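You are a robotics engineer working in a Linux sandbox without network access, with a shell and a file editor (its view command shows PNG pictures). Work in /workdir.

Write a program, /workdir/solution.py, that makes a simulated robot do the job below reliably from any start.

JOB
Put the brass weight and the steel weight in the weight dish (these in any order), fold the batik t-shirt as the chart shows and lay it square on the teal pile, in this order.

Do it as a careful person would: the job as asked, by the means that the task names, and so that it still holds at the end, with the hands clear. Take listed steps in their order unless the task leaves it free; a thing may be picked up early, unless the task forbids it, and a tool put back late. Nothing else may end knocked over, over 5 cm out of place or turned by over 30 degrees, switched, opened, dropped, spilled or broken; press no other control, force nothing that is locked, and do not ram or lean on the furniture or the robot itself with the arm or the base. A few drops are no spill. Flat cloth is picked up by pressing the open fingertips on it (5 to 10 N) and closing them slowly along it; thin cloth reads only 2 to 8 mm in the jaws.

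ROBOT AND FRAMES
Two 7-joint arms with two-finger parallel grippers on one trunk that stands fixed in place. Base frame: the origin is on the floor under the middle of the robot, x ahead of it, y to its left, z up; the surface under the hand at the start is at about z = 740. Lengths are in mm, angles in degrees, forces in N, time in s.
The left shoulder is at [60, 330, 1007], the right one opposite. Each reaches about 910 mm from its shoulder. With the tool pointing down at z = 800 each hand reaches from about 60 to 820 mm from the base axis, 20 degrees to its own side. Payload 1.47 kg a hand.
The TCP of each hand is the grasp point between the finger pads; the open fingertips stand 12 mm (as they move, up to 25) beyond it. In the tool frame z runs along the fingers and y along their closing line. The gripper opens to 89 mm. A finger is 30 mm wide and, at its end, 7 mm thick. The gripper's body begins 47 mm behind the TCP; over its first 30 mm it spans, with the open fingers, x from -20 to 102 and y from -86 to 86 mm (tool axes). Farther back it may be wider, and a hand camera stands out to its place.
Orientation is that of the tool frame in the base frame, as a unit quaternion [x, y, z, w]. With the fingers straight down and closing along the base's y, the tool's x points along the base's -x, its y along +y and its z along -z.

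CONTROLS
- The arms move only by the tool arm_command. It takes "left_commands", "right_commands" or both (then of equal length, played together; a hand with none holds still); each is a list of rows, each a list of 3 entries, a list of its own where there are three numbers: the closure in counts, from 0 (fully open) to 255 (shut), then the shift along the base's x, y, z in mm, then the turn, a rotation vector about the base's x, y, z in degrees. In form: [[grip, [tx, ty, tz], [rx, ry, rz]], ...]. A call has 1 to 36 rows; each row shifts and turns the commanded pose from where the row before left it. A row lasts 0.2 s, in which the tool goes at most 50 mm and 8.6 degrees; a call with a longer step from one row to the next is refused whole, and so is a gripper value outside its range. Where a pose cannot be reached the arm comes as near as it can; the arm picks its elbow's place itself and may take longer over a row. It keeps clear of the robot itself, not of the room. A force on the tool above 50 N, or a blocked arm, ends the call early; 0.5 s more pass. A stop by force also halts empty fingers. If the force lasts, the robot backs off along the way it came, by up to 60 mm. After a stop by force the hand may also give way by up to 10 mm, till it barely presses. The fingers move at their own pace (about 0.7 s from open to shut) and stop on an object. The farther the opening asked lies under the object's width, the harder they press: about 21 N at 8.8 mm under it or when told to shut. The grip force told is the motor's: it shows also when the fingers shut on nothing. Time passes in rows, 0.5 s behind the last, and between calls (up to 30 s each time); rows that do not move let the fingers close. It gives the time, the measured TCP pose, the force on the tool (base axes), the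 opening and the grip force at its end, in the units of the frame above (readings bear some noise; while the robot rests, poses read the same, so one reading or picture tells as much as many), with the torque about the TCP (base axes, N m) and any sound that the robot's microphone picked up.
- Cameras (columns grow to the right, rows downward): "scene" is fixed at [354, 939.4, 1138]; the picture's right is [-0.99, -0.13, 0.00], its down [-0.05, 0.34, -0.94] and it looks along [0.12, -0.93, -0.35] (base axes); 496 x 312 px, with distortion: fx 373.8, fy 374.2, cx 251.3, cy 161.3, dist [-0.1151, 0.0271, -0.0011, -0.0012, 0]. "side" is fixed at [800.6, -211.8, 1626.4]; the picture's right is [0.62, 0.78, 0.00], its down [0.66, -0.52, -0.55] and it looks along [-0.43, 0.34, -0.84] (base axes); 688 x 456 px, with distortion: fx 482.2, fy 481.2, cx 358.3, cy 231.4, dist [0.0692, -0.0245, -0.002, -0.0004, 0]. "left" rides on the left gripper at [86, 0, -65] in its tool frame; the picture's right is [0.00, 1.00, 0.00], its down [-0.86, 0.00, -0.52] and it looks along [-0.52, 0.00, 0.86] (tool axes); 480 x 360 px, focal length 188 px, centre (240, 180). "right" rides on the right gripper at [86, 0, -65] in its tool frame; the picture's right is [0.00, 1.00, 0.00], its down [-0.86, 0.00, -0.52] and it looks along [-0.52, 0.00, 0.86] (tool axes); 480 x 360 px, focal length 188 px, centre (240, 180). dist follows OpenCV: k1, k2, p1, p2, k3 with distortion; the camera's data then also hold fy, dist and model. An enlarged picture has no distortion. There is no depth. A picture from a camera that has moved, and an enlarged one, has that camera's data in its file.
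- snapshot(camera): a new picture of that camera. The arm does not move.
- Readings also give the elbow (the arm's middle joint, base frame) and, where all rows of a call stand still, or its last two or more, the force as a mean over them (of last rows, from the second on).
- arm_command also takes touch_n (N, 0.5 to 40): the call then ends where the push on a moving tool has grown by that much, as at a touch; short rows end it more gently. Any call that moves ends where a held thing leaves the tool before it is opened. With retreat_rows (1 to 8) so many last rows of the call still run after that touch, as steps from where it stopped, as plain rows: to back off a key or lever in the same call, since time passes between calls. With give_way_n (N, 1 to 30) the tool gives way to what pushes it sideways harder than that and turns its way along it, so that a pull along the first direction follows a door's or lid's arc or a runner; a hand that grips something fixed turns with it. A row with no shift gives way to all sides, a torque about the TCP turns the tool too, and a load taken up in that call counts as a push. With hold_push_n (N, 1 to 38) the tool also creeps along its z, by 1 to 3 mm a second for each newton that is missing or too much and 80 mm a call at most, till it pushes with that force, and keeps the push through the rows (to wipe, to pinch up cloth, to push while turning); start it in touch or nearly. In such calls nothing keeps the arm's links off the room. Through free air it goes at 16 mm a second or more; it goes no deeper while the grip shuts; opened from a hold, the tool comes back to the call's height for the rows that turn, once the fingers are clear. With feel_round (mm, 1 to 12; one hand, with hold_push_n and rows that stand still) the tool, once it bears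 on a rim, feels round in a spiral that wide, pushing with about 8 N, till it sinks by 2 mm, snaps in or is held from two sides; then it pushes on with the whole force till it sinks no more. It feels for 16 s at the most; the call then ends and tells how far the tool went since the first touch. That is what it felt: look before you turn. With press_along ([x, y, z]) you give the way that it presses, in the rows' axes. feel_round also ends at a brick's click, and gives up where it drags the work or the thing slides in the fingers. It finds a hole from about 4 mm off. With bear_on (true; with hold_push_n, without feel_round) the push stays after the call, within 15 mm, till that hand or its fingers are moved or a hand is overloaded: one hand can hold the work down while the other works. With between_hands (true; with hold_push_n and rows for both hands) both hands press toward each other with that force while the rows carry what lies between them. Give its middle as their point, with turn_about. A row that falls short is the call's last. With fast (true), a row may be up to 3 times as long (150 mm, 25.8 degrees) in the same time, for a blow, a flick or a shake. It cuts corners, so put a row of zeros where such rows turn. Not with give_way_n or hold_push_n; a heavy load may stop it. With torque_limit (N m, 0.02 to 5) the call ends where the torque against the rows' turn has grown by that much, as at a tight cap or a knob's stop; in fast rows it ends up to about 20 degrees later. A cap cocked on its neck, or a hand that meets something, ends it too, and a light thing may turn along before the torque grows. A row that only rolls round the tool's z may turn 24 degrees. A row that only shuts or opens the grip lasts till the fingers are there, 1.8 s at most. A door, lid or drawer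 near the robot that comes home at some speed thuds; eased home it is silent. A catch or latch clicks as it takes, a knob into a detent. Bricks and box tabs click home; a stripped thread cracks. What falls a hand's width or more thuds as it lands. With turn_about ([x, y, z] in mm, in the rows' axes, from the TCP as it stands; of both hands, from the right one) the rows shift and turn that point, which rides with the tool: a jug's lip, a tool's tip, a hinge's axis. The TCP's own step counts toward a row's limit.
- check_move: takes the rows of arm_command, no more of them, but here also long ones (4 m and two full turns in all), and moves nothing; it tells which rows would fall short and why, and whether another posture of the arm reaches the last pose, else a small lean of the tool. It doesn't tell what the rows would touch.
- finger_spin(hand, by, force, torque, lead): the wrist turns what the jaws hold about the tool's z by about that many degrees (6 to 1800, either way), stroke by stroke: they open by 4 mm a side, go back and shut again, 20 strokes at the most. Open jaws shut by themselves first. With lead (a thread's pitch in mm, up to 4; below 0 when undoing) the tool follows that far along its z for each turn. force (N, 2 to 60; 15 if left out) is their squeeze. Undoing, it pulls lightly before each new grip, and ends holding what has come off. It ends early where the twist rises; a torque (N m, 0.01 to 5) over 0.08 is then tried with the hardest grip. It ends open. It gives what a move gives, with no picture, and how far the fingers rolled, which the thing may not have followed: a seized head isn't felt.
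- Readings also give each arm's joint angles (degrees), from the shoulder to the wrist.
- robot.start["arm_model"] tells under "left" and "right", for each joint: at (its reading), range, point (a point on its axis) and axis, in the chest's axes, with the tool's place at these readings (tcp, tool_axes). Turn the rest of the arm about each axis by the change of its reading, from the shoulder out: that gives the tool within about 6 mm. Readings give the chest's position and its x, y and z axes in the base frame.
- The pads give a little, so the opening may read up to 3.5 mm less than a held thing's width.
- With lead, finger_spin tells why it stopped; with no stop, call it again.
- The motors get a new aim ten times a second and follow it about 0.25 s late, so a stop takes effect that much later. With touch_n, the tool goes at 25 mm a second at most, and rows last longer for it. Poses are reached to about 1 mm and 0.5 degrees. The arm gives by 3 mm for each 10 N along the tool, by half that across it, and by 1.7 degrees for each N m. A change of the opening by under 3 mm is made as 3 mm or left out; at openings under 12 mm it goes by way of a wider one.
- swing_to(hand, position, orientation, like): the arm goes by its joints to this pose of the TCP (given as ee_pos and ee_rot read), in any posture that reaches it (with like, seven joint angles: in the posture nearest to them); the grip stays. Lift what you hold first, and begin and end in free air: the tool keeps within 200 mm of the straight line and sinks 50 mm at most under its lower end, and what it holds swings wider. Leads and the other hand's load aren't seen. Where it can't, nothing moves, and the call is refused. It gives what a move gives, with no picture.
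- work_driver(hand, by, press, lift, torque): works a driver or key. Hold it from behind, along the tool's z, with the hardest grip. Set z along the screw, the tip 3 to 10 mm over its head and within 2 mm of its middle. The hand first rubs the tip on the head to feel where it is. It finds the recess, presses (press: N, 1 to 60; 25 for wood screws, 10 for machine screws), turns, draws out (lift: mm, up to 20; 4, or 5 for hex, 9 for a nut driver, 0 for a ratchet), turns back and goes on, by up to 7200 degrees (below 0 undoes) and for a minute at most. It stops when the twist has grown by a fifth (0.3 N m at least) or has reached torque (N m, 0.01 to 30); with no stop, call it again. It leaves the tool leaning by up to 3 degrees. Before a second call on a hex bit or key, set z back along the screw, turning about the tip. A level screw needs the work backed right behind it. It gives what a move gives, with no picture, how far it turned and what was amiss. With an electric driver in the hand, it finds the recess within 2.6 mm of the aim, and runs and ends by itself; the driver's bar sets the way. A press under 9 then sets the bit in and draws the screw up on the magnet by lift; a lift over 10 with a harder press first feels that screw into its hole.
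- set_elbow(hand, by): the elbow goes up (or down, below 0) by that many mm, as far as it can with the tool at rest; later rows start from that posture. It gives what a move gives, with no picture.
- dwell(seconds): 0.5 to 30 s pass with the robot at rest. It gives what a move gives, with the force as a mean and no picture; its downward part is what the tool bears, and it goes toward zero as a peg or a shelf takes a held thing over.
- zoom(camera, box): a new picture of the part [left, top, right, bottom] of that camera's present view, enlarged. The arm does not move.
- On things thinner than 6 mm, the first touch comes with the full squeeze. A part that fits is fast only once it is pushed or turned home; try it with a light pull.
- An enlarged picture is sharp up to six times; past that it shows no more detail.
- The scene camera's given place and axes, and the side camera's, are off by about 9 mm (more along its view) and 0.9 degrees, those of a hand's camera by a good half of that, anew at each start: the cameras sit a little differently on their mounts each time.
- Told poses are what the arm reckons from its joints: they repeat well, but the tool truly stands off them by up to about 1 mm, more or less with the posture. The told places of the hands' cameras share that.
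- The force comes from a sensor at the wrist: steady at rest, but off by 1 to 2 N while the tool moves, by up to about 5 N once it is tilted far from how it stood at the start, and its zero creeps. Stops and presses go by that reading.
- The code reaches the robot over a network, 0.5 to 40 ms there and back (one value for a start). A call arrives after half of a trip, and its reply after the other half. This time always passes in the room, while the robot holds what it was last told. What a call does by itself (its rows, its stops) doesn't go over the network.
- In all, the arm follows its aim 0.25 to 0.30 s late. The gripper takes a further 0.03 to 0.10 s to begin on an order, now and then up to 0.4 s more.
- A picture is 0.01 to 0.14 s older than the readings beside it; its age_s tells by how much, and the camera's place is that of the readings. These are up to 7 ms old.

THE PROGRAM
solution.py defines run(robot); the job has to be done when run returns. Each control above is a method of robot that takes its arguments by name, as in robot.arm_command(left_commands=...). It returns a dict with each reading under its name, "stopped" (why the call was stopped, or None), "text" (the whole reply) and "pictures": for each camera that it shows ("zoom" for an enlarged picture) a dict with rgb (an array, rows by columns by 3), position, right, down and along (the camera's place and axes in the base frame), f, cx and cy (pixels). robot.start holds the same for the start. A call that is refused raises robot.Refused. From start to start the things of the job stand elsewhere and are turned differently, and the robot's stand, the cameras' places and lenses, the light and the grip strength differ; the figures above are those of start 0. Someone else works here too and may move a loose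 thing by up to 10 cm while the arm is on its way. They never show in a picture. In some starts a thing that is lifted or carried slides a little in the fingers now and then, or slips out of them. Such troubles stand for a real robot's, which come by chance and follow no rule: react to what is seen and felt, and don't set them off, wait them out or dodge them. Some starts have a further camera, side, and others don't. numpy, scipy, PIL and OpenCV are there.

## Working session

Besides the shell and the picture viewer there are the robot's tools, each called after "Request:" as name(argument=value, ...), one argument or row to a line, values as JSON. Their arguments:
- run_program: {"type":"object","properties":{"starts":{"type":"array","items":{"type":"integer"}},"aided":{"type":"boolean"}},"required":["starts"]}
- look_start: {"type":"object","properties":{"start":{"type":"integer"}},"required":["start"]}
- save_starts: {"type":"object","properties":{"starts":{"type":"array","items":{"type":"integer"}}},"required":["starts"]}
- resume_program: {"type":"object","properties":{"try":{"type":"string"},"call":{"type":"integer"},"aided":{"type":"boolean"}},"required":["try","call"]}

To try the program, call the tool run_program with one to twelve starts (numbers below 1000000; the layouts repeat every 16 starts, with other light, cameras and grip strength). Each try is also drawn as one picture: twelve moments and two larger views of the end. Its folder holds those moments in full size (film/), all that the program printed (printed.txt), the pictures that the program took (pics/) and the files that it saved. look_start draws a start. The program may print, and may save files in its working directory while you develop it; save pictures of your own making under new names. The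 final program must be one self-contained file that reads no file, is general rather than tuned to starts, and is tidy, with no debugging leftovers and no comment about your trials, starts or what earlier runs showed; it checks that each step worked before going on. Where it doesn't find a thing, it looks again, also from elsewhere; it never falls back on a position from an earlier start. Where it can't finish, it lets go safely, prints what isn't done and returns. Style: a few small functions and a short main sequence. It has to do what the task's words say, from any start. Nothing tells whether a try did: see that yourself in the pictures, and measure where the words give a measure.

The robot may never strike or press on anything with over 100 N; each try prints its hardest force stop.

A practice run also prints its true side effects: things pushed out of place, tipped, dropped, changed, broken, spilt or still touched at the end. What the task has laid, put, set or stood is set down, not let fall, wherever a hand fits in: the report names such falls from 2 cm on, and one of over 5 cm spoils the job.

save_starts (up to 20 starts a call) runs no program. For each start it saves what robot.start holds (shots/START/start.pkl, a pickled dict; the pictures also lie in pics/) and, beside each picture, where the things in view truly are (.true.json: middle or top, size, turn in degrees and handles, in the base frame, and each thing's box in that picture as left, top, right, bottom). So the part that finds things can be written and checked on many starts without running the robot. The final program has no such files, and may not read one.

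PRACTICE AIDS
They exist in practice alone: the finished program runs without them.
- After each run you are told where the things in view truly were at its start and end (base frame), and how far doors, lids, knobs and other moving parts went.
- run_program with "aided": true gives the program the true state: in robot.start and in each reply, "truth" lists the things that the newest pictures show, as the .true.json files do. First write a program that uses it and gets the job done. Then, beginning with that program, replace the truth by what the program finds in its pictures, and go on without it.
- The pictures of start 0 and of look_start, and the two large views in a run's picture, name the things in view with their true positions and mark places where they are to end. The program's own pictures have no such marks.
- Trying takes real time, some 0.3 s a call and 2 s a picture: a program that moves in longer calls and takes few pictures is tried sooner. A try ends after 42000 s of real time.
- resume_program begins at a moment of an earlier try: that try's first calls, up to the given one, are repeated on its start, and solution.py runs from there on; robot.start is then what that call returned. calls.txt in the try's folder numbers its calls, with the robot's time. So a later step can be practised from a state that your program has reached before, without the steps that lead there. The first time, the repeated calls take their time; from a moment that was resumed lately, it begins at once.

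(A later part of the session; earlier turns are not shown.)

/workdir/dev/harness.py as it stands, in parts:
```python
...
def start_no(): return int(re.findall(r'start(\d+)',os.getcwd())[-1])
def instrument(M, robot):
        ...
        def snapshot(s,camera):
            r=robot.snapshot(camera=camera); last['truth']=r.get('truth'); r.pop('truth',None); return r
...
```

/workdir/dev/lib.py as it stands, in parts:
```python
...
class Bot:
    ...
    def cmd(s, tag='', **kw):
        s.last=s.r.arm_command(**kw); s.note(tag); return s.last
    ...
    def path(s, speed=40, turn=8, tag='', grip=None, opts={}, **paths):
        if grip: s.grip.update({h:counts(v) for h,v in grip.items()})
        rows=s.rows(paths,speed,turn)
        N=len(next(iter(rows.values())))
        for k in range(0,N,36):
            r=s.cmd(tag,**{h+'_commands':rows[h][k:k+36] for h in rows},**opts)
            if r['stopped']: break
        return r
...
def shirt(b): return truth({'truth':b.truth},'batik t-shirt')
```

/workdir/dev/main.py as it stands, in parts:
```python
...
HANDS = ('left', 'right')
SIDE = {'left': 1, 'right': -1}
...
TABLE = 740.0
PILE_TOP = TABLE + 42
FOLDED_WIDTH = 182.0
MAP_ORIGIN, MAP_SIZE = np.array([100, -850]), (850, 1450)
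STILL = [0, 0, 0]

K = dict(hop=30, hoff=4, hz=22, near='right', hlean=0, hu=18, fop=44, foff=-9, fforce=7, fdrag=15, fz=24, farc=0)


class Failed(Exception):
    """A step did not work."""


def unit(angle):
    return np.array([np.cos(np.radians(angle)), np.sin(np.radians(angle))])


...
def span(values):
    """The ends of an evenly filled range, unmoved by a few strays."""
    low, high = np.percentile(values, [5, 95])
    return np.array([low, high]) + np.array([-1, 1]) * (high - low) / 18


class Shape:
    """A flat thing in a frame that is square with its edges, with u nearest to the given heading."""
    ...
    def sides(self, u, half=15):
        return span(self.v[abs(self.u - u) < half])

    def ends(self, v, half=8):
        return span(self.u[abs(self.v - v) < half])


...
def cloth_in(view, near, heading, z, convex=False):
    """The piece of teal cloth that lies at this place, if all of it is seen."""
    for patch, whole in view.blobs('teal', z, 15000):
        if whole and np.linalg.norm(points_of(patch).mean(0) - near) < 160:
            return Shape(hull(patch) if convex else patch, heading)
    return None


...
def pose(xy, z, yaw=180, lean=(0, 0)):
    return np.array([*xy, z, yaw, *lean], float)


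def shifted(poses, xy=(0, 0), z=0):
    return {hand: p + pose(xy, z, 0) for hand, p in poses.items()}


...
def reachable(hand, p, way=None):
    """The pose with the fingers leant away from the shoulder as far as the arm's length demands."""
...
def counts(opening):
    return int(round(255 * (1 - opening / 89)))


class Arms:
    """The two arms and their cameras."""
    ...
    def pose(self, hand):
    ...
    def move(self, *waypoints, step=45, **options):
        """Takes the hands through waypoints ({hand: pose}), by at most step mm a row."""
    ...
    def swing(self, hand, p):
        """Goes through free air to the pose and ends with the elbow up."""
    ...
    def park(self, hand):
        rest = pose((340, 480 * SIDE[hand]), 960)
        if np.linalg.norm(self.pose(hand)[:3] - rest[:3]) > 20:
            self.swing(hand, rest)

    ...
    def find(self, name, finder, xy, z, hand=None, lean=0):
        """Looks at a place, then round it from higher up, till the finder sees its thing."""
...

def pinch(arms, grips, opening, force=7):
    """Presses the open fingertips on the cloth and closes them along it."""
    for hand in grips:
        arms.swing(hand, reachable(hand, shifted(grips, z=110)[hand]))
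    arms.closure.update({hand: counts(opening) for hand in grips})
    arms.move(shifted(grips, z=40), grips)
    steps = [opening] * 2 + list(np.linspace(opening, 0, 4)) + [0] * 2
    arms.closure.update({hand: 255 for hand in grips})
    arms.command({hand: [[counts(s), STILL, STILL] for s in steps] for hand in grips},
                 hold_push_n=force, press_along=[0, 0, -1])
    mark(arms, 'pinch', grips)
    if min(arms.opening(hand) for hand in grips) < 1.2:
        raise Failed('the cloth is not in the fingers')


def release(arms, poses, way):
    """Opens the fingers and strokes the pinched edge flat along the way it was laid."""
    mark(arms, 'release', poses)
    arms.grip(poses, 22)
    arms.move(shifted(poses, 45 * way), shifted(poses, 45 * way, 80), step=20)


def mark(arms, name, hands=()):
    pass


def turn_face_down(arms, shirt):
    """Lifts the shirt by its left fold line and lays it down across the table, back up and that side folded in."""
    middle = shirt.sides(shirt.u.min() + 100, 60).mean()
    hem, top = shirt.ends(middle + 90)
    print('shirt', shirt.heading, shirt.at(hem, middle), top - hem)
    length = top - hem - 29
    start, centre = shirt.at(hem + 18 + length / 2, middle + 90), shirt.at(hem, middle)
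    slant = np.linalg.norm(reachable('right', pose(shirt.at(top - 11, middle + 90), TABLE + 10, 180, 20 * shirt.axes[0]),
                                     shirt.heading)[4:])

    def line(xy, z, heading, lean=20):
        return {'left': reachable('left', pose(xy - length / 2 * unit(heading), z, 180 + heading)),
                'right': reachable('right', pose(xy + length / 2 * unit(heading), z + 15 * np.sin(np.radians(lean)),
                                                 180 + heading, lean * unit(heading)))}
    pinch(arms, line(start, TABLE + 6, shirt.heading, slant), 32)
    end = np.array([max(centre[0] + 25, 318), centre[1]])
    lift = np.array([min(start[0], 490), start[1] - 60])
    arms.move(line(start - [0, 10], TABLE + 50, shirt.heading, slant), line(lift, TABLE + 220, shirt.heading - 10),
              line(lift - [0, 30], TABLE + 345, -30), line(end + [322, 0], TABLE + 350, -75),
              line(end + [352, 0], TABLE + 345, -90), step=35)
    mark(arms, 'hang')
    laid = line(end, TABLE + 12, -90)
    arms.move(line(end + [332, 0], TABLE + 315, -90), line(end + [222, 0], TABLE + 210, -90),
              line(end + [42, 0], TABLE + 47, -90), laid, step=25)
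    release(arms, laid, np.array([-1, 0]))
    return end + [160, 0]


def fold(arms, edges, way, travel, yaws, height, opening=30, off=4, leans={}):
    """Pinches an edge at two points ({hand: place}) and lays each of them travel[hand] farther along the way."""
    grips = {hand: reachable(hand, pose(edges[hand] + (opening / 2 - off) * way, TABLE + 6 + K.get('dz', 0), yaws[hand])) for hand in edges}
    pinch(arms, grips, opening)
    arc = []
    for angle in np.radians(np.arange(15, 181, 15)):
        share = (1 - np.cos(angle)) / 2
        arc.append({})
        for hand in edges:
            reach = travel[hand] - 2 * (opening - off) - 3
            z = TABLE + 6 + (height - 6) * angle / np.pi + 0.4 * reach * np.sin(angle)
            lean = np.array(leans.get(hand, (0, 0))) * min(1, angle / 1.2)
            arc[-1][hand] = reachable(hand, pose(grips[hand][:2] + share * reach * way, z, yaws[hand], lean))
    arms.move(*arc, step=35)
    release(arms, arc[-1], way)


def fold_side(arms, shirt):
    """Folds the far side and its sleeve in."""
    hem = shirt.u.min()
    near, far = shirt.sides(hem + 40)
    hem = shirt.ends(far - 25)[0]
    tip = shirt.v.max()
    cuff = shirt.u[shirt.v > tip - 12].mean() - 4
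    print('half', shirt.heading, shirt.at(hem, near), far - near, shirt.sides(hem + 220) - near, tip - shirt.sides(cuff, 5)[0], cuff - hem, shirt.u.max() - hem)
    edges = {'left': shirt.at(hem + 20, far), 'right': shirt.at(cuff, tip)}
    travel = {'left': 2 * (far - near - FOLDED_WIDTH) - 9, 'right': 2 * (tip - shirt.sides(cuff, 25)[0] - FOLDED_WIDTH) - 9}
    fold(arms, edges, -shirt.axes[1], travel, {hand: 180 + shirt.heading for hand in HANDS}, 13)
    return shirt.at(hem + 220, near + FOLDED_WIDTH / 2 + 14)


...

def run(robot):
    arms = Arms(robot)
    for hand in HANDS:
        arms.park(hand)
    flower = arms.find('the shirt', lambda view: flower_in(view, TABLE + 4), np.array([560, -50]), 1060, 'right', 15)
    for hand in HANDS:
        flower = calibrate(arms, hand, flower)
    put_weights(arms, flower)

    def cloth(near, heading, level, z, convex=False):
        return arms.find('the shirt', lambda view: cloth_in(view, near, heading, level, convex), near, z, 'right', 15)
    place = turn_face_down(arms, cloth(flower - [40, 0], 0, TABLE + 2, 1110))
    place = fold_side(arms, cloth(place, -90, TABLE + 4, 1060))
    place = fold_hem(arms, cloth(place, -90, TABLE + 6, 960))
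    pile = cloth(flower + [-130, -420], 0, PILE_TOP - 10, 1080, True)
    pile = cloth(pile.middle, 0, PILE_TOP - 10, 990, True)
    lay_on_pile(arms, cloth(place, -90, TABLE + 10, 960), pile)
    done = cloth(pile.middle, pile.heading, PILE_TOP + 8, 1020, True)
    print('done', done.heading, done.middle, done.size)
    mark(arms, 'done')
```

View /tmp/a.png

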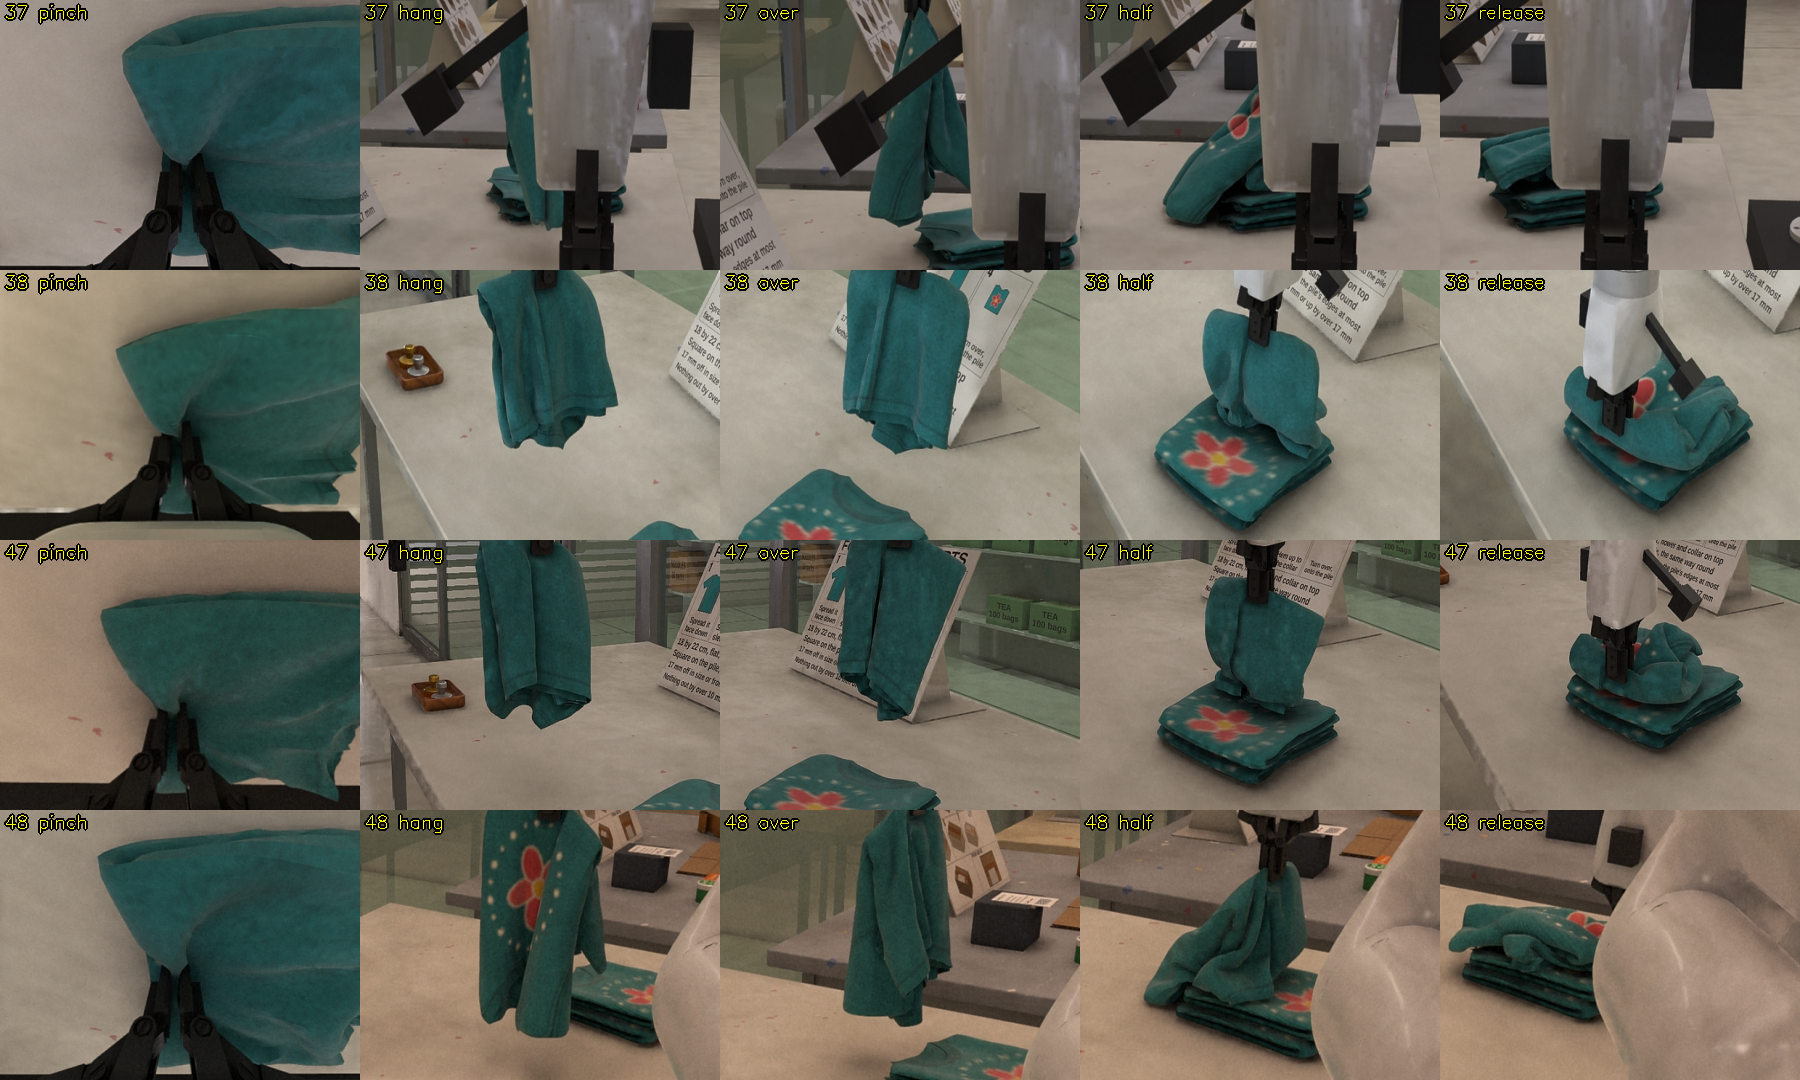

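```bash
cd /workdir
python3 - <<'E'
s=open('dev/main.py').read()
s=s.replace(s[s.index("K = dict("):s.index("\n\n\nclass Failed")],
"K = dict(hop=42, hoff=4, hz=16, hlean=10, hu=14, lag=12, fop=48, foff=4, fforce=7, fdrag=15, fz=22, inward=1, fl=25, fr=0, gap=65, steps=2)")
a=s.index('def pinch('); b=s.index('def release(')
s=s[:a]+'''def pinch(arms, grips, opening, force=7):
    """Presses the open fingertips on the cloth and closes them along it."""
    for hand in reversed(HANDS):
        if hand in grips:
            arms.swing(hand, reachable(hand, shifted(grips, (0, 60 * SIDE[hand]), 120)[hand]))
    arms.closure.update({hand: counts(opening) for hand in grips})
    arms.move(shifted(grips, z=70), grips)
    steps = [opening] * 2 + list(np.linspace(opening, 0, K['steps'] + 1)) + [0]
    arms.closure.update({hand: 255 for hand in grips})
    arms.command({hand: [[counts(s), STILL, STILL] for s in steps] for hand in grips},
                 hold_push_n=force, press_along=[0, 0, -1])
    mark(arms, 'pinch', grips)
    if min(arms.opening(hand) for hand in grips) < 1.2:
        raise Failed('the cloth is not in the fingers')


'''+s[b:]
s=s.replace("shirt.ends(middle + 90)","shirt.ends(middle + 93)").replace("middle + 90)","middle + 93)")
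a=s.index('def fold(arms'); b=s.index('def fold_side(')
s=s[:a]+'''def arc(start, length, height, angle):
    """How far along and how high a pinched edge is at this angle of its fold."""
    angle = np.radians(angle)
    return length * (1 - np.cos(angle)) / 2, start + (height - start) * angle / np.pi + 0.4 * length * np.sin(angle)


'''+s[b:]
a=s.index("    edges = {'left': shirt.at(hem + 20"); b=s.index('def run(')
s=s[:a]+'''    way = -shirt.axes[1]
    grips = {'left': shirt.at(hem + 20, far - 11), 'right': shirt.at(cuff, tip - 11)}
    travel = {'left': 2 * (far - near - FOLDED_WIDTH) - 64, 'right': 2 * (tip - shirt.sides(cuff, 25)[0] - FOLDED_WIDTH) - 64}

    def at(angle):
        points = {hand: arc(TABLE + 6, travel[hand], TABLE + 13, angle) for hand in HANDS}
        return {hand: reachable(hand, pose(grips[hand] + along * way, z, 180 + shirt.heading)) for hand, (along, z) in points.items()}
    pinch(arms, at(0), 30)
    arms.move(*[at(angle) for angle in range(15, 181, 15)], step=35)
    release(arms, at(180), way)
    return shirt.at(hem + 220, near + FOLDED_WIDTH / 2 + 14)


def pair(xy, z, heading, lean, left_turn=180, right_lean=0):
    """Both hands side by side across a strip of cloth, closing along the heading; the left one leans outward."""
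    across = unit(heading + 90)
    return {'left': reachable('left', pose(xy - K['gap'] * across, z + 15 * np.sin(np.radians(lean)), heading + 90 + left_turn, lean * across)),
            'right': reachable('right', pose(xy + K['gap'] * across, z + 15 * np.sin(np.radians(right_lean)), heading + 270, -right_lean * across))}


def fold_hem(arms, strip):
    """Draws the strip to the left, out of the pile's way, and folds the hem up to the collar."""
    middle = strip.sides(strip.u.min() + 40).mean()
    hem = np.mean([strip.ends(middle + v)[0] for v in (-65, 65)])
    target = strip.sides(hem + 400).mean()
    print('strip', strip.heading, strip.at(hem, middle), [np.ptp(strip.sides(hem + u)).round() for u in (30, 130, 230, 340, 400)], target - middle, strip.u.max() - hem)
    opening, off = K['hop'], K['hoff']
    travel = strip.u.max() - K['hu'] - hem - 2 * (opening - off) - 3
    shift = max(0, 90 - strip.at(hem + 225 - opening / 2, middle)[1])
    print('shift', shift, 'collar to', strip.at(strip.u.max() - opening / 2 - shift, target))

    def at(angle, back):
        along, z = arc(TABLE + 10, travel, TABLE + K['hz'], angle)
        return pair(strip.at(hem + opening / 2 - off + along - back, middle + (target - middle) * angle / 180), z,
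                    strip.heading, K['hlean'] * min(1, angle / 90), 0)
    pinch(arms, at(0, 0), opening)
    arms.move(at(15, 0), at(30, 0), at(45, 0), at(45, shift + K['lag']), step=35)
    mark(arms, 'drawn')
    arms.move(*[at(angle, shift) for angle in range(60, 181, 15)], step=35)
    release(arms, at(180, shift), strip.axes[0])
    return strip.at(strip.u.max() - 130 - shift, target)


def push_pile(arms, pile, middle, heading):
    """Slides the pile to this place and heading with two fingertips against the side of its lowest shirt."""
    way = np.sign(middle[1] - pile.middle[1])
    mean = (pile.heading + heading) / 2
    along, across = (np.array([unit(mean), unit(mean + 90)]) @ (middle - pile.middle))
    offset = np.clip(-90 * along / abs(across), -45, 45)

    def fingers(share, gap, z):
        turn = pile.heading + share * (heading - pile.heading)
        inward = way * unit(turn + 90)
        xy = pile.middle + share * (middle - pile.middle) + offset * unit(turn) - (99 + gap) * inward
        return {'right': pose(xy, TABLE + z, 180 - 90 * way + turn, 20 * inward)}
    arms.closure['right'] = 0
    arms.swing('right', fingers(0, 30, 130)['right'])
    arms.move(fingers(0, 30, -2))
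    arms.move(*[fingers(share, 0, -2) for share in np.linspace(0, 1, 6)], step=16)
    mark(arms, 'pushed', ['right'])
    arms.move(fingers(1, 30, 0), fingers(1, 30, 130))


def lay_on_pile(arms, packet, pile, top=PILE_TOP):
    """Lifts the folded shirt by its fold and lays it on the pile, turned over."""
    middle = span(packet.v).mean()
    crease = packet.ends(middle, 70)[0]
    length = packet.u.max() - crease
    print('packet', packet.heading, packet.middle, packet.size, length, packet.at(packet.u.max(), middle))
    print('pile', pile.heading, pile.middle, pile.size, np.ptp(pile.u))
    opening, off = K['fop'], K['foff']
    hang = length - (opening - off) + 8
    style = (K['fl'], 180 * K['inward'], K['fr'])

    def lifted(along, z):
        return pair(packet.at(crease + opening / 2 - off + along, middle), TABLE + z, packet.heading, *style)

    def over(ahead, z):
        end = pile.at(pile.ends(span(pile.v).mean(), 40)[0] + opening - off + 2, span(pile.v).mean())
        return pair(end + ahead * pile.axes[0], top + z, pile.heading - 180, *style)
    pinch(arms, lifted(0, 20), opening, K['fforce'])
    arms.move(lifted(10, 60), lifted(0.6 * hang, hang), lifted(0.6 * hang, hang + 70), step=30)
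    mark(arms, 'hang')
    far = hang - 10 + K['fdrag']
    arms.move(over(far, hang + 25), step=35)
    mark(arms, 'over')
    arms.move(over(far - 8, hang), over(0.5 * far, 0.55 * hang), step=22)
    mark(arms, 'half')
    arms.move(over(25, K['fz'] + 25), over(0, K['fz']), step=22)
    release(arms, over(0, K['fz']), -pile.axes[0])


'''+s[b:]
a=s.index("    pile = cloth(flower + [-130")
s=s[:a]+'''    home = cloth(flower + [-130, -420], 0, PILE_TOP - 10, 1080, True)
    home = cloth(home.middle, 0, PILE_TOP - 10, 990, True)
    print('home', home.heading, home.middle)
    near = np.array([np.clip(home.middle[0], max(420, flower[0] - 165), 490), -280])
    print('near', near, home.heading / 2)
    push_pile(arms, home, near, home.heading / 2)
    pile = cloth(near, 0, PILE_TOP - 10, 990, True)
    lay_on_pile(arms, cloth(place, -90, TABLE + 10, 960), pile)
    done = cloth(pile.middle, pile.heading, PILE_TOP + 8, 1020, True)
    print('done', done.heading, done.middle, done.size)
    mark(arms, 'done')
    push_pile(arms, pile, home.middle, home.heading)
    done = cloth(home.middle, home.heading, PILE_TOP + 8, 1020, True)
    print('back', done.heading, done.middle, done.size)
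    mark(arms, 'done')
'''
open('dev/main.py','w').write(s)
E
cat > dev/dry.py <<'E'
import sys; sys.path.insert(0,'/workdir/dev')
import harness, main as M, numpy as np, cv2, traceback
def box(c,h,L,W):
    q=[np.array(c)+i*L/2*M.unit(h)+j*W/2*M.unit(h+90)-M.MAP_ORIGIN for i,j in((1,1),(1,-1),(-1,-1),(-1,1))]
    return M.Shape(cv2.fillConvexPoly(np.zeros(M.MAP_SIZE[::-1],np.uint8),np.int32(np.round(q)),1)>0,h)
def dry(robot,cases,**K):
    R=harness.instrument(M,robot); M.K.update(K); print(M.K); M.mark=lambda *a:None
    M.TABLE+=48; cmd=M.Arms.command
    def command(a,rows,**o):
        o.pop('hold_push_n',None); o.pop('press_along',None); cmd(a,rows,**o)
    M.Arms.command=command; M.Arms.opening=lambda a,h:5
    a=M.Arms(R)
    for h in M.HANDS: a.park(h)
    for xs,yc,pile in cases:
        print('CASE',xs,yc,pile)
        try:
            a.park('left'); a.move({'right':M.pose((xs-40,yc),960,180,(15,0))})
            p=M.fold_hem(a,box((xs,yc),-90,446,185))
            a.park('left'); a.swing('right',M.pose(p-[40,0],960,180,(15,0)))
            M.lay_on_pile(a,box(p,-90,225,185),box(pile[:2],pile[2],215,178),M.TABLE+30)
        except Exception: traceback.print_exc(file=sys.stdout)
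def pushes(robot):
    R=harness.instrument(M,robot); a=M.Arms(R)
    for h in M.HANDS: a.park(h)
    def cloth(near,z): 
        p=a.find('pile', lambda view: M.cloth_in(view, near, 0, 772, True), near, z, 'right', 15)
        print('SEEN',p.heading,p.middle,[(t['centre'],t['yaw']+90) for t in robot.snapshot(camera='right')['truth'] if 'folded' in t['name']]); return p
    t=np.array({1:(514,-592),9:(479,-557),13:(561,-534),4:(358,-591)}[harness.start_no()%16])
    home=cloth(t,990); goal=home.middle+[0,75]; print('GOAL',goal,home.heading*.7)
    M.push_pile(a,home,goal,home.heading*.7); p=cloth(goal,990)
    M.push_pile(a,p,home.middle,home.heading); cloth(home.middle,990)
E
cat > solution.py <<'E'
import sys; sys.path.insert(0,'/workdir/dev')
import harness, dry
C=[(405,20,(420,-280,-5)),(405,-130,(471,-280,-12)),(485,-30,(490,-280,14))]
V={0:dict(hlean=0,fl=25),16:dict(hlean=10,fl=20),32:dict(hlean=15,fl=30),48:dict(hlean=0,gap=70,fl=15,fr=10),64:dict(hlean=5,fl=20,fr=10),
   80:dict(hlean=10,inward=0,fl=10),96:dict(hlean=5,gap=70,fl=20),112:dict(hlean=20,inward=0,fl=25)}
def run(robot):
    k=harness.start_no()
    if k in V: dry.dry(robot,C,**V[k])
    else: dry.pushes(robot)
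E
```

```text
(no output)
```

Request:
run_program(
  starts=[0,16,32,48,64,80,96,112,1,9,13,4],
  aided=true,
)

```text
start 0: the program ran to its end; ended at 149 s after 67 calls; force stops 0; side effects: none; picture: runs/012_start0/film.png
truly, at the start (base frame, mm): brass weight middle [390.0, 250.0, 758.0], turned -77.0 degrees; weight dish top [290.0, 350.0, 745.0], turned -90.0 degrees; steel weight middle [391.0, -211.0, 758.0], turned -109.0 degrees; batik t-shirt middle [456.0, 20.0, 742.0], its own corners (two of the hem, then the upper outer ends) [[224.0, 187.0, 742.0], [225.0, -146.0, 744.0], [571.0, -232.0, 743.0], [571.0, 273.0, 743.0]], the middle of its top edge [659.0, 20.0, 742.0], 100% lying open; weight dish middle [290.0, 350.0, 751.0], turned -90.0 degrees; folding chart middle [793.0, 91.0, 873.0], turned -94.0 degrees; folded batik t-shirt middle [345.0, -390.0, 771.0], turned -100.0 degrees; folded batik t-shirt middle [355.0, -393.0, 750.0], turned -103.0 degrees
truly, at the end (base frame, mm): brass weight middle [390.0, 250.0, 758.0], turned -77.0 degrees; weight dish top [290.0, 350.0, 745.0], turned -90.0 degrees; steel weight middle [391.0, -211.0, 758.0], turned -109.0 degrees; batik t-shirt middle [456.0, 20.0, 742.0], its own corners (two of the hem, then the upper outer ends) [[224.0, 187.0, 742.0], [225.0, -146.0, 744.0], [571.0, -232.0, 743.0], [571.0, 273.0, 743.0]], the middle of its top edge [659.0, 20.0, 742.0], 100% lying open; folded batik t-shirt middle [345.0, -390.0, 771.0], turned -100.0 degrees; folded batik t-shirt middle [355.0, -393.0, 750.0], turned -103.0 degrees

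start 16: the program ran to its end; ended at 164 s after 67 calls; force stops 0; side effects: none; picture: runs/012_start16/film.png
truly, at the start (base frame, mm): brass weight middle [390.0, 250.0, 758.0], turned -77.0 degrees; weight dish top [290.0, 350.0, 745.0], turned -90.0 degrees; steel weight middle [391.0, -211.0, 758.0], turned -109.0 degrees; batik t-shirt middle [456.0, 20.0, 742.0], its own corners (two of the hem, then the upper outer ends) [[224.0, 187.0, 742.0], [225.0, -146.0, 744.0], [571.0, -232.0, 743.0], [571.0, 273.0, 743.0]], the middle of its top edge [659.0, 20.0, 742.0], 100% lying open; weight dish middle [290.0, 350.0, 751.0], turned -90.0 degrees; folding chart middle [793.0, 91.0, 873.0], turned -94.0 degrees; folded batik t-shirt middle [345.0, -390.0, 771.0], turned -100.0 degrees; folded batik t-shirt middle [355.0, -393.0, 750.0], turned -103.0 degrees
truly, at the end (base frame, mm): brass weight middle [390.0, 250.0, 758.0], turned -77.0 degrees; weight dish top [290.0, 350.0, 745.0], turned -90.0 degrees; steel weight middle [391.0, -211.0, 758.0], turned -109.0 degrees; batik t-shirt middle [456.0, 20.0, 742.0], its own corners (two of the hem, then the upper outer ends) [[224.0, 187.0, 742.0], [225.0, -146.0, 744.0], [571.0, -232.0, 743.0], [571.0, 273.0, 743.0]], the middle of its top edge [659.0, 20.0, 742.0], 100% lying open; folded batik t-shirt middle [345.0, -390.0, 771.0], turned -100.0 degrees; folded batik t-shirt middle [355.0, -393.0, 750.0], turned -103.0 degrees

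start 32: the program ran to its end; ended at 169 s after 67 calls; force stops 0; side effects: none; picture: runs/012_start32/film.png
truly, at the start (base frame, mm): brass weight middle [390.0, 250.0, 758.0], turned -77.0 degrees; weight dish top [290.0, 350.0, 745.0], turned -90.0 degrees; steel weight middle [391.0, -211.0, 758.0], turned -109.0 degrees; batik t-shirt middle [456.0, 20.0, 742.0], its own corners (two of the hem, then the upper outer ends) [[224.0, 187.0, 742.0], [225.0, -146.0, 744.0], [571.0, -232.0, 743.0], [571.0, 273.0, 743.0]], the middle of its top edge [659.0, 20.0, 742.0], 100% lying open; weight dish middle [290.0, 350.0, 751.0], turned -90.0 degrees; folding chart middle [793.0, 91.0, 873.0], turned -94.0 degrees; folded batik t-shirt middle [345.0, -390.0, 771.0], turned -100.0 degrees; folded batik t-shirt middle [355.0, -393.0, 750.0], turned -103.0 degrees
truly, at the end (base frame, mm): brass weight middle [390.0, 250.0, 758.0], turned -77.0 degrees; weight dish top [290.0, 350.0, 745.0], turned -90.0 degrees; steel weight middle [391.0, -211.0, 758.0], turned -109.0 degrees; batik t-shirt middle [456.0, 20.0, 742.0], its own corners (two of the hem, then the upper outer ends) [[224.0, 187.0, 742.0], [225.0, -146.0, 744.0], [571.0, -232.0, 743.0], [571.0, 273.0, 743.0]], the middle of its top edge [659.0, 20.0, 742.0], 100% lying open; folded batik t-shirt middle [345.0, -390.0, 771.0], turned -100.0 degrees; folded batik t-shirt middle [355.0, -393.0, 750.0], turned -103.0 degrees

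start 48: the program ran to its end; ended at 159 s after 67 calls; force stops 0; side effects: none; picture: runs/012_start48/film.png
truly, at the start (base frame, mm): brass weight middle [390.0, 250.0, 758.0], turned -77.0 degrees; weight dish top [290.0, 350.0, 745.0], turned -90.0 degrees; steel weight middle [391.0, -211.0, 758.0], turned -109.0 degrees; batik t-shirt middle [456.0, 20.0, 742.0], its own corners (two of the hem, then the upper outer ends) [[224.0, 187.0, 742.0], [225.0, -146.0, 744.0], [571.0, -232.0, 743.0], [571.0, 273.0, 743.0]], the middle of its top edge [659.0, 20.0, 742.0], 100% lying open; weight dish middle [290.0, 350.0, 751.0], turned -90.0 degrees; folded batik t-shirt middle [345.0, -390.0, 771.0], turned -100.0 degrees; folded batik t-shirt middle [355.0, -393.0, 750.0], turned -103.0 degrees; folding chart middle [793.0, 91.0, 873.0], turned -94.0 degrees
truly, at the end (base frame, mm): brass weight middle [390.0, 250.0, 758.0], turned -77.0 degrees; weight dish top [290.0, 350.0, 745.0], turned -90.0 degrees; steel weight middle [391.0, -211.0, 758.0], turned -109.0 degrees; batik t-shirt middle [456.0, 20.0, 742.0], its own corners (two of the hem, then the upper outer ends) [[224.0, 187.0, 742.0], [225.0, -146.0, 744.0], [571.0, -232.0, 743.0], [571.0, 273.0, 743.0]], the middle of its top edge [659.0, 20.0, 742.0], 100% lying open; folded batik t-shirt middle [345.0, -390.0, 771.0], turned -100.0 degrees; folded batik t-shirt middle [355.0, -393.0, 750.0], turned -103.0 degrees

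start 64: the program ran to its end; ended at 162 s after 68 calls; force stops 0; side effects: none; picture: runs/012_start64/film.png
truly, at the start (base frame, mm): brass weight middle [390.0, 250.0, 758.0], turned -77.0 degrees; weight dish top [290.0, 350.0, 745.0], turned -90.0 degrees; steel weight middle [391.0, -211.0, 758.0], turned -109.0 degrees; batik t-shirt middle [456.0, 20.0, 742.0], its own corners (two of the hem, then the upper outer ends) [[224.0, 186.0, 742.0], [225.0, -146.0, 744.0], [571.0, -232.0, 743.0], [571.0, 272.0, 743.0]], the middle of its top edge [659.0, 20.0, 742.0], 100% lying open; weight dish middle [290.0, 350.0, 751.0], turned -90.0 degrees; folded batik t-shirt middle [345.0, -390.0, 771.0], turned -100.0 degrees; folded batik t-shirt middle [355.0, -393.0, 750.0], turned -103.0 degrees
truly, at the end (base frame, mm): brass weight middle [390.0, 250.0, 758.0], turned -77.0 degrees; weight dish top [290.0, 350.0, 745.0], turned -90.0 degrees; steel weight middle [391.0, -211.0, 758.0], turned -109.0 degrees; batik t-shirt middle [456.0, 20.0, 742.0], its own corners (two of the hem, then the upper outer ends) [[224.0, 186.0, 742.0], [225.0, -146.0, 744.0], [571.0, -232.0, 743.0], [571.0, 272.0, 743.0]], the middle of its top edge [659.0, 20.0, 742.0], 100% lying open; folded batik t-shirt middle [345.0, -390.0, 771.0], turned -100.0 degrees; folded batik t-shirt middle [355.0, -393.0, 750.0], turned -103.0 degrees

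start 80: the program ran to its end; ended at 159 s after 67 calls; force stops 0; side effects: none; picture: runs/012_start80/film.png
truly, at the start (base frame, mm): brass weight middle [390.0, 250.0, 758.0], turned -77.0 degrees; weight dish top [290.0, 350.0, 745.0], turned -90.0 degrees; steel weight middle [391.0, -211.0, 758.0], turned -109.0 degrees; batik t-shirt middle [456.0, 20.0, 742.0], its own corners (two of the hem, then the upper outer ends) [[224.0, 187.0, 742.0], [225.0, -146.0, 744.0], [571.0, -232.0, 743.0], [571.0, 273.0, 743.0]], the middle of its top edge [659.0, 20.0, 742.0], 100% lying open; weight dish middle [290.0, 350.0, 751.0], turned -90.0 degrees; folding chart middle [793.0, 91.0, 873.0], turned -94.0 degrees; folded batik t-shirt middle [345.0, -390.0, 771.0], turned -100.0 degrees; folded batik t-shirt middle [355.0, -393.0, 750.0], turned -103.0 degrees
truly, at the end (base frame, mm): brass weight middle [390.0, 250.0, 758.0], turned -77.0 degrees; weight dish top [290.0, 350.0, 745.0], turned -90.0 degrees; steel weight middle [391.0, -211.0, 758.0], turned -109.0 degrees; batik t-shirt middle [456.0, 20.0, 742.0], its own corners (two of the hem, then the upper outer ends) [[224.0, 187.0, 742.0], [225.0, -146.0, 744.0], [571.0, -232.0, 743.0], [571.0, 273.0, 743.0]], the middle of its top edge [659.0, 20.0, 742.0], 100% lying open; folded batik t-shirt middle [345.0, -390.0, 771.0], turned -100.0 degrees; folded batik t-shirt middle [355.0, -393.0, 750.0], turned -103.0 degrees

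start 96: the program ran to its end; ended at 163 s after 68 calls; force stops 0; side effects: none; picture: runs/012_start96/film.png
truly, at the start (base frame, mm): brass weight middle [390.0, 250.0, 758.0], turned -77.0 degrees; weight dish top [290.0, 350.0, 745.0], turned -90.0 degrees; steel weight middle [391.0, -211.0, 758.0], turned -109.0 degrees; batik t-shirt middle [456.0, 20.0, 742.0], its own corners (two of the hem, then the upper outer ends) [[224.0, 187.0, 742.0], [225.0, -146.0, 744.0], [571.0, -232.0, 743.0], [571.0, 273.0, 743.0]], the middle of its top edge [659.0, 20.0, 742.0], 100% lying open; weight dish middle [290.0, 350.0, 751.0], turned -90.0 degrees; folding chart middle [793.0, 91.0, 873.0], turned -94.0 degrees; folded batik t-shirt middle [345.0, -390.0, 771.0], turned -100.0 degrees; folded batik t-shirt middle [355.0, -393.0, 750.0], turned -103.0 degrees
truly, at the end (base frame, mm): brass weight middle [390.0, 250.0, 758.0], turned -77.0 degrees; weight dish top [290.0, 350.0, 745.0], turned -90.0 degrees; steel weight middle [391.0, -211.0, 758.0], turned -109.0 degrees; batik t-shirt middle [456.0, 20.0, 742.0], its own corners (two of the hem, then the upper outer ends) [[224.0, 187.0, 742.0], [225.0, -146.0, 744.0], [571.0, -232.0, 743.0], [571.0, 273.0, 743.0]], the middle of its top edge [659.0, 20.0, 742.0], 100% lying open; folded batik t-shirt middle [345.0, -390.0, 771.0], turned -100.0 degrees; folded batik t-shirt middle [355.0, -393.0, 750.0], turned -103.0 degrees

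start 112: the program ran to its end; ended at 164 s after 67 calls; force stops 0; side effects: none; picture: runs/012_start112/film.png
truly, at the start (base frame, mm): brass weight middle [390.0, 250.0, 758.0], turned -77.0 degrees; weight dish top [290.0, 350.0, 745.0], turned -90.0 degrees; steel weight middle [391.0, -211.0, 758.0], turned -109.0 degrees; batik t-shirt middle [456.0, 20.0, 742.0], its own corners (two of the hem, then the upper outer ends) [[224.0, 186.0, 742.0], [225.0, -146.0, 744.0], [571.0, -232.0, 743.0], [571.0, 272.0, 743.0]], the middle of its top edge [659.0, 20.0, 742.0], 100% lying open; weight dish middle [290.0, 350.0, 751.0], turned -90.0 degrees; folded batik t-shirt middle [345.0, -390.0, 771.0], turned -100.0 degrees; folded batik t-shirt middle [355.0, -393.0, 750.0], turned -103.0 degrees
truly, at the end (base frame, mm): brass weight middle [390.0, 250.0, 758.0], turned -77.0 degrees; weight dish top [290.0, 350.0, 745.0], turned -90.0 degrees; steel weight middle [391.0, -211.0, 758.0], turned -109.0 degrees; batik t-shirt middle [456.0, 20.0, 742.0], its own corners (two of the hem, then the upper outer ends) [[224.0, 186.0, 742.0], [225.0, -146.0, 744.0], [571.0, -232.0, 743.0], [571.0, 272.0, 743.0]], the middle of its top edge [659.0, 20.0, 742.0], 100% lying open; folded batik t-shirt middle [345.0, -390.0, 771.0], turned -100.0 degrees; folded batik t-shirt middle [355.0, -393.0, 750.0], turned -103.0 degrees

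start 1: the program ran to its end; ended at 31 s after 23 calls; force stops 0; side effects: none; picture: runs/012_start1/film.png
truly, at the start (base frame, mm): brass weight middle [386.0, -13.0, 760.0], turned -96.0 degrees; weight dish top [390.0, 200.0, 745.0], turned -90.0 degrees; steel weight middle [491.0, -357.0, 758.0], turned -71.0 degrees; batik t-shirt middle [556.0, -130.0, 742.0], its own corners (two of the hem, then the upper outer ends) [[324.0, 37.0, 742.0], [325.0, -296.0, 742.0], [671.0, -382.0, 743.0], [671.0, 123.0, 743.0]], the middle of its top edge [759.0, -130.0, 742.0], 100% lying open; weight dish middle [390.0, 200.0, 751.0], turned -90.0 degrees; folded batik t-shirt middle [514.0, -592.0, 771.0], turned -76.0 degrees; folded batik t-shirt middle [524.0, -579.0, 750.0], turned -79.0 degrees
truly, at the end (base frame, mm): brass weight middle [386.0, -13.0, 760.0], turned -96.0 degrees; weight dish top [390.0, 200.0, 745.0], turned -90.0 degrees; steel weight middle [491.0, -357.0, 758.0], turned -71.0 degrees; batik t-shirt middle [556.0, -130.0, 742.0], its own corners (two of the hem, then the upper outer ends) [[324.0, 37.0, 742.0], [325.0, -296.0, 742.0], [671.0, -382.0, 743.0], [671.0, 123.0, 743.0]], the middle of its top edge [759.0, -130.0, 742.0], 100% lying open; folded batik t-shirt middle [517.0, -588.0, 771.0], turned -76.0 degrees; folded batik t-shirt middle [528.0, -582.0, 750.0], turned -78.0 degrees; weight dish middle [390.0, 200.0, 751.0], turned -90.0 degrees

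start 9: the program ran to its end; ended at 27 s after 23 calls; force stops 0; side effects: none; picture: runs/012_start9/film.png
truly, at the start (base frame, mm): brass weight middle [441.0, 124.0, 758.0], turned -69.0 degrees; weight dish top [340.0, 250.0, 745.0], turned -90.0 degrees; steel weight middle [372.0, -291.0, 758.0], turned -81.0 degrees; batik t-shirt middle [506.0, -80.0, 742.0], its own corners (two of the hem, then the upper outer ends) [[275.0, 87.0, 742.0], [275.0, -246.0, 742.0], [621.0, -332.0, 743.0], [621.0, 173.0, 743.0]], the middle of its top edge [709.0, -80.0, 742.0], 100% lying open; weight dish middle [340.0, 250.0, 751.0], turned -90.0 degrees; folded batik t-shirt middle [479.0, -557.0, 771.0], turned -82.0 degrees
truly, at the end (base frame, mm): brass weight middle [441.0, 124.0, 758.0], turned -69.0 degrees; weight dish top [340.0, 250.0, 745.0], turned -90.0 degrees; steel weight middle [372.0, -291.0, 758.0], turned -81.0 degrees; batik t-shirt middle [506.0, -80.0, 742.0], its own corners (two of the hem, then the upper outer ends) [[275.0, 87.0, 742.0], [275.0, -246.0, 742.0], [621.0, -332.0, 743.0], [621.0, 173.0, 743.0]], the middle of its top edge [709.0, -80.0, 742.0], 100% lying open; folded batik t-shirt middle [480.0, -558.0, 771.0], turned -85.0 degrees; folded batik t-shirt middle [491.0, -554.0, 750.0], turned -85.0 degrees; weight dish middle [340.0, 250.0, 751.0], turned -90.0 degrees

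start 13: the program ran to its end; ended at 30 s after 23 calls; force stops 0; side effects: none; picture: runs/012_start13/film.png
truly, at the start (base frame, mm): brass weight middle [446.0, 135.0, 758.0], turned -84.0 degrees; weight dish top [390.0, 250.0, 745.0], turned -90.0 degrees; steel weight middle [381.0, -200.0, 760.0], turned -81.0 degrees; batik t-shirt middle [556.0, -80.0, 742.0], its own corners (two of the hem, then the upper outer ends) [[325.0, 87.0, 742.0], [325.0, -246.0, 743.0], [671.0, -332.0, 743.0], [671.0, 173.0, 743.0]], the middle of its top edge [759.0, -80.0, 742.0], 100% lying open; weight dish middle [390.0, 250.0, 751.0], turned -90.0 degrees
truly, at the end (base frame, mm): brass weight middle [446.0, 135.0, 758.0], turned -84.0 degrees; weight dish top [390.0, 250.0, 745.0], turned -90.0 degrees; steel weight middle [381.0, -200.0, 760.0], turned -81.0 degrees; batik t-shirt middle [556.0, -80.0, 742.0], its own corners (two of the hem, then the upper outer ends) [[325.0, 87.0, 742.0], [325.0, -246.0, 743.0], [671.0, -332.0, 743.0], [671.0, 173.0, 743.0]], the middle of its top edge [759.0, -80.0, 742.0], 100% lying open; folded batik t-shirt middle [566.0, -522.0, 771.0], turned -61.0 degrees; folded batik t-shirt middle [572.0, -518.0, 750.0], turned -61.0 degrees; weight dish middle [390.0, 250.0, 751.0], turned -90.0 degrees

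start 4: the program ran to its end; ended at 29 s after 23 calls; force stops 0; side effects: none; picture: runs/012_start4/film.png
truly, at the start (base frame, mm): brass weight middle [280.0, -10.0, 760.0], turned -90.0 degrees; weight dish top [290.0, 200.0, 745.0], turned -90.0 degrees; steel weight middle [385.0, -378.0, 758.0], turned -92.0 degrees; batik t-shirt middle [456.0, -130.0, 742.0], its own corners (two of the hem, then the upper outer ends) [[224.0, 36.0, 742.0], [225.0, -296.0, 744.0], [571.0, -382.0, 743.0], [571.0, 122.0, 743.0]], the middle of its top edge [659.0, -130.0, 742.0], 100% lying open; weight dish middle [290.0, 200.0, 751.0], turned -90.0 degrees; folded batik t-shirt middle [358.0, -591.0, 771.0], turned -113.0 degrees; folded batik t-shirt middle [367.0, -586.0, 750.0], turned -116.0 degrees
truly, at the end (base frame, mm): brass weight middle [280.0, -10.0, 760.0], turned -90.0 degrees; weight dish top [290.0, 200.0, 745.0], turned -90.0 degrees; steel weight middle [367.0, -402.0, 758.0], turned -96.0 degrees; batik t-shirt middle [456.0, -130.0, 742.0], its own corners (two of the hem, then the upper outer ends) [[224.0, 36.0, 742.0], [225.0, -296.0, 744.0], [571.0, -382.0, 743.0], [571.0, 122.0, 743.0]], the middle of its top edge [659.0, -130.0, 742.0], 100% lying open; folded batik t-shirt middle [354.0, -586.0, 771.0], turned -111.0 degrees; folded batik t-shirt middle [364.0, -589.0, 750.0], turned -111.0 degrees; weight dish middle [290.0, 200.0, 751.0], turned -90.0 degrees
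```

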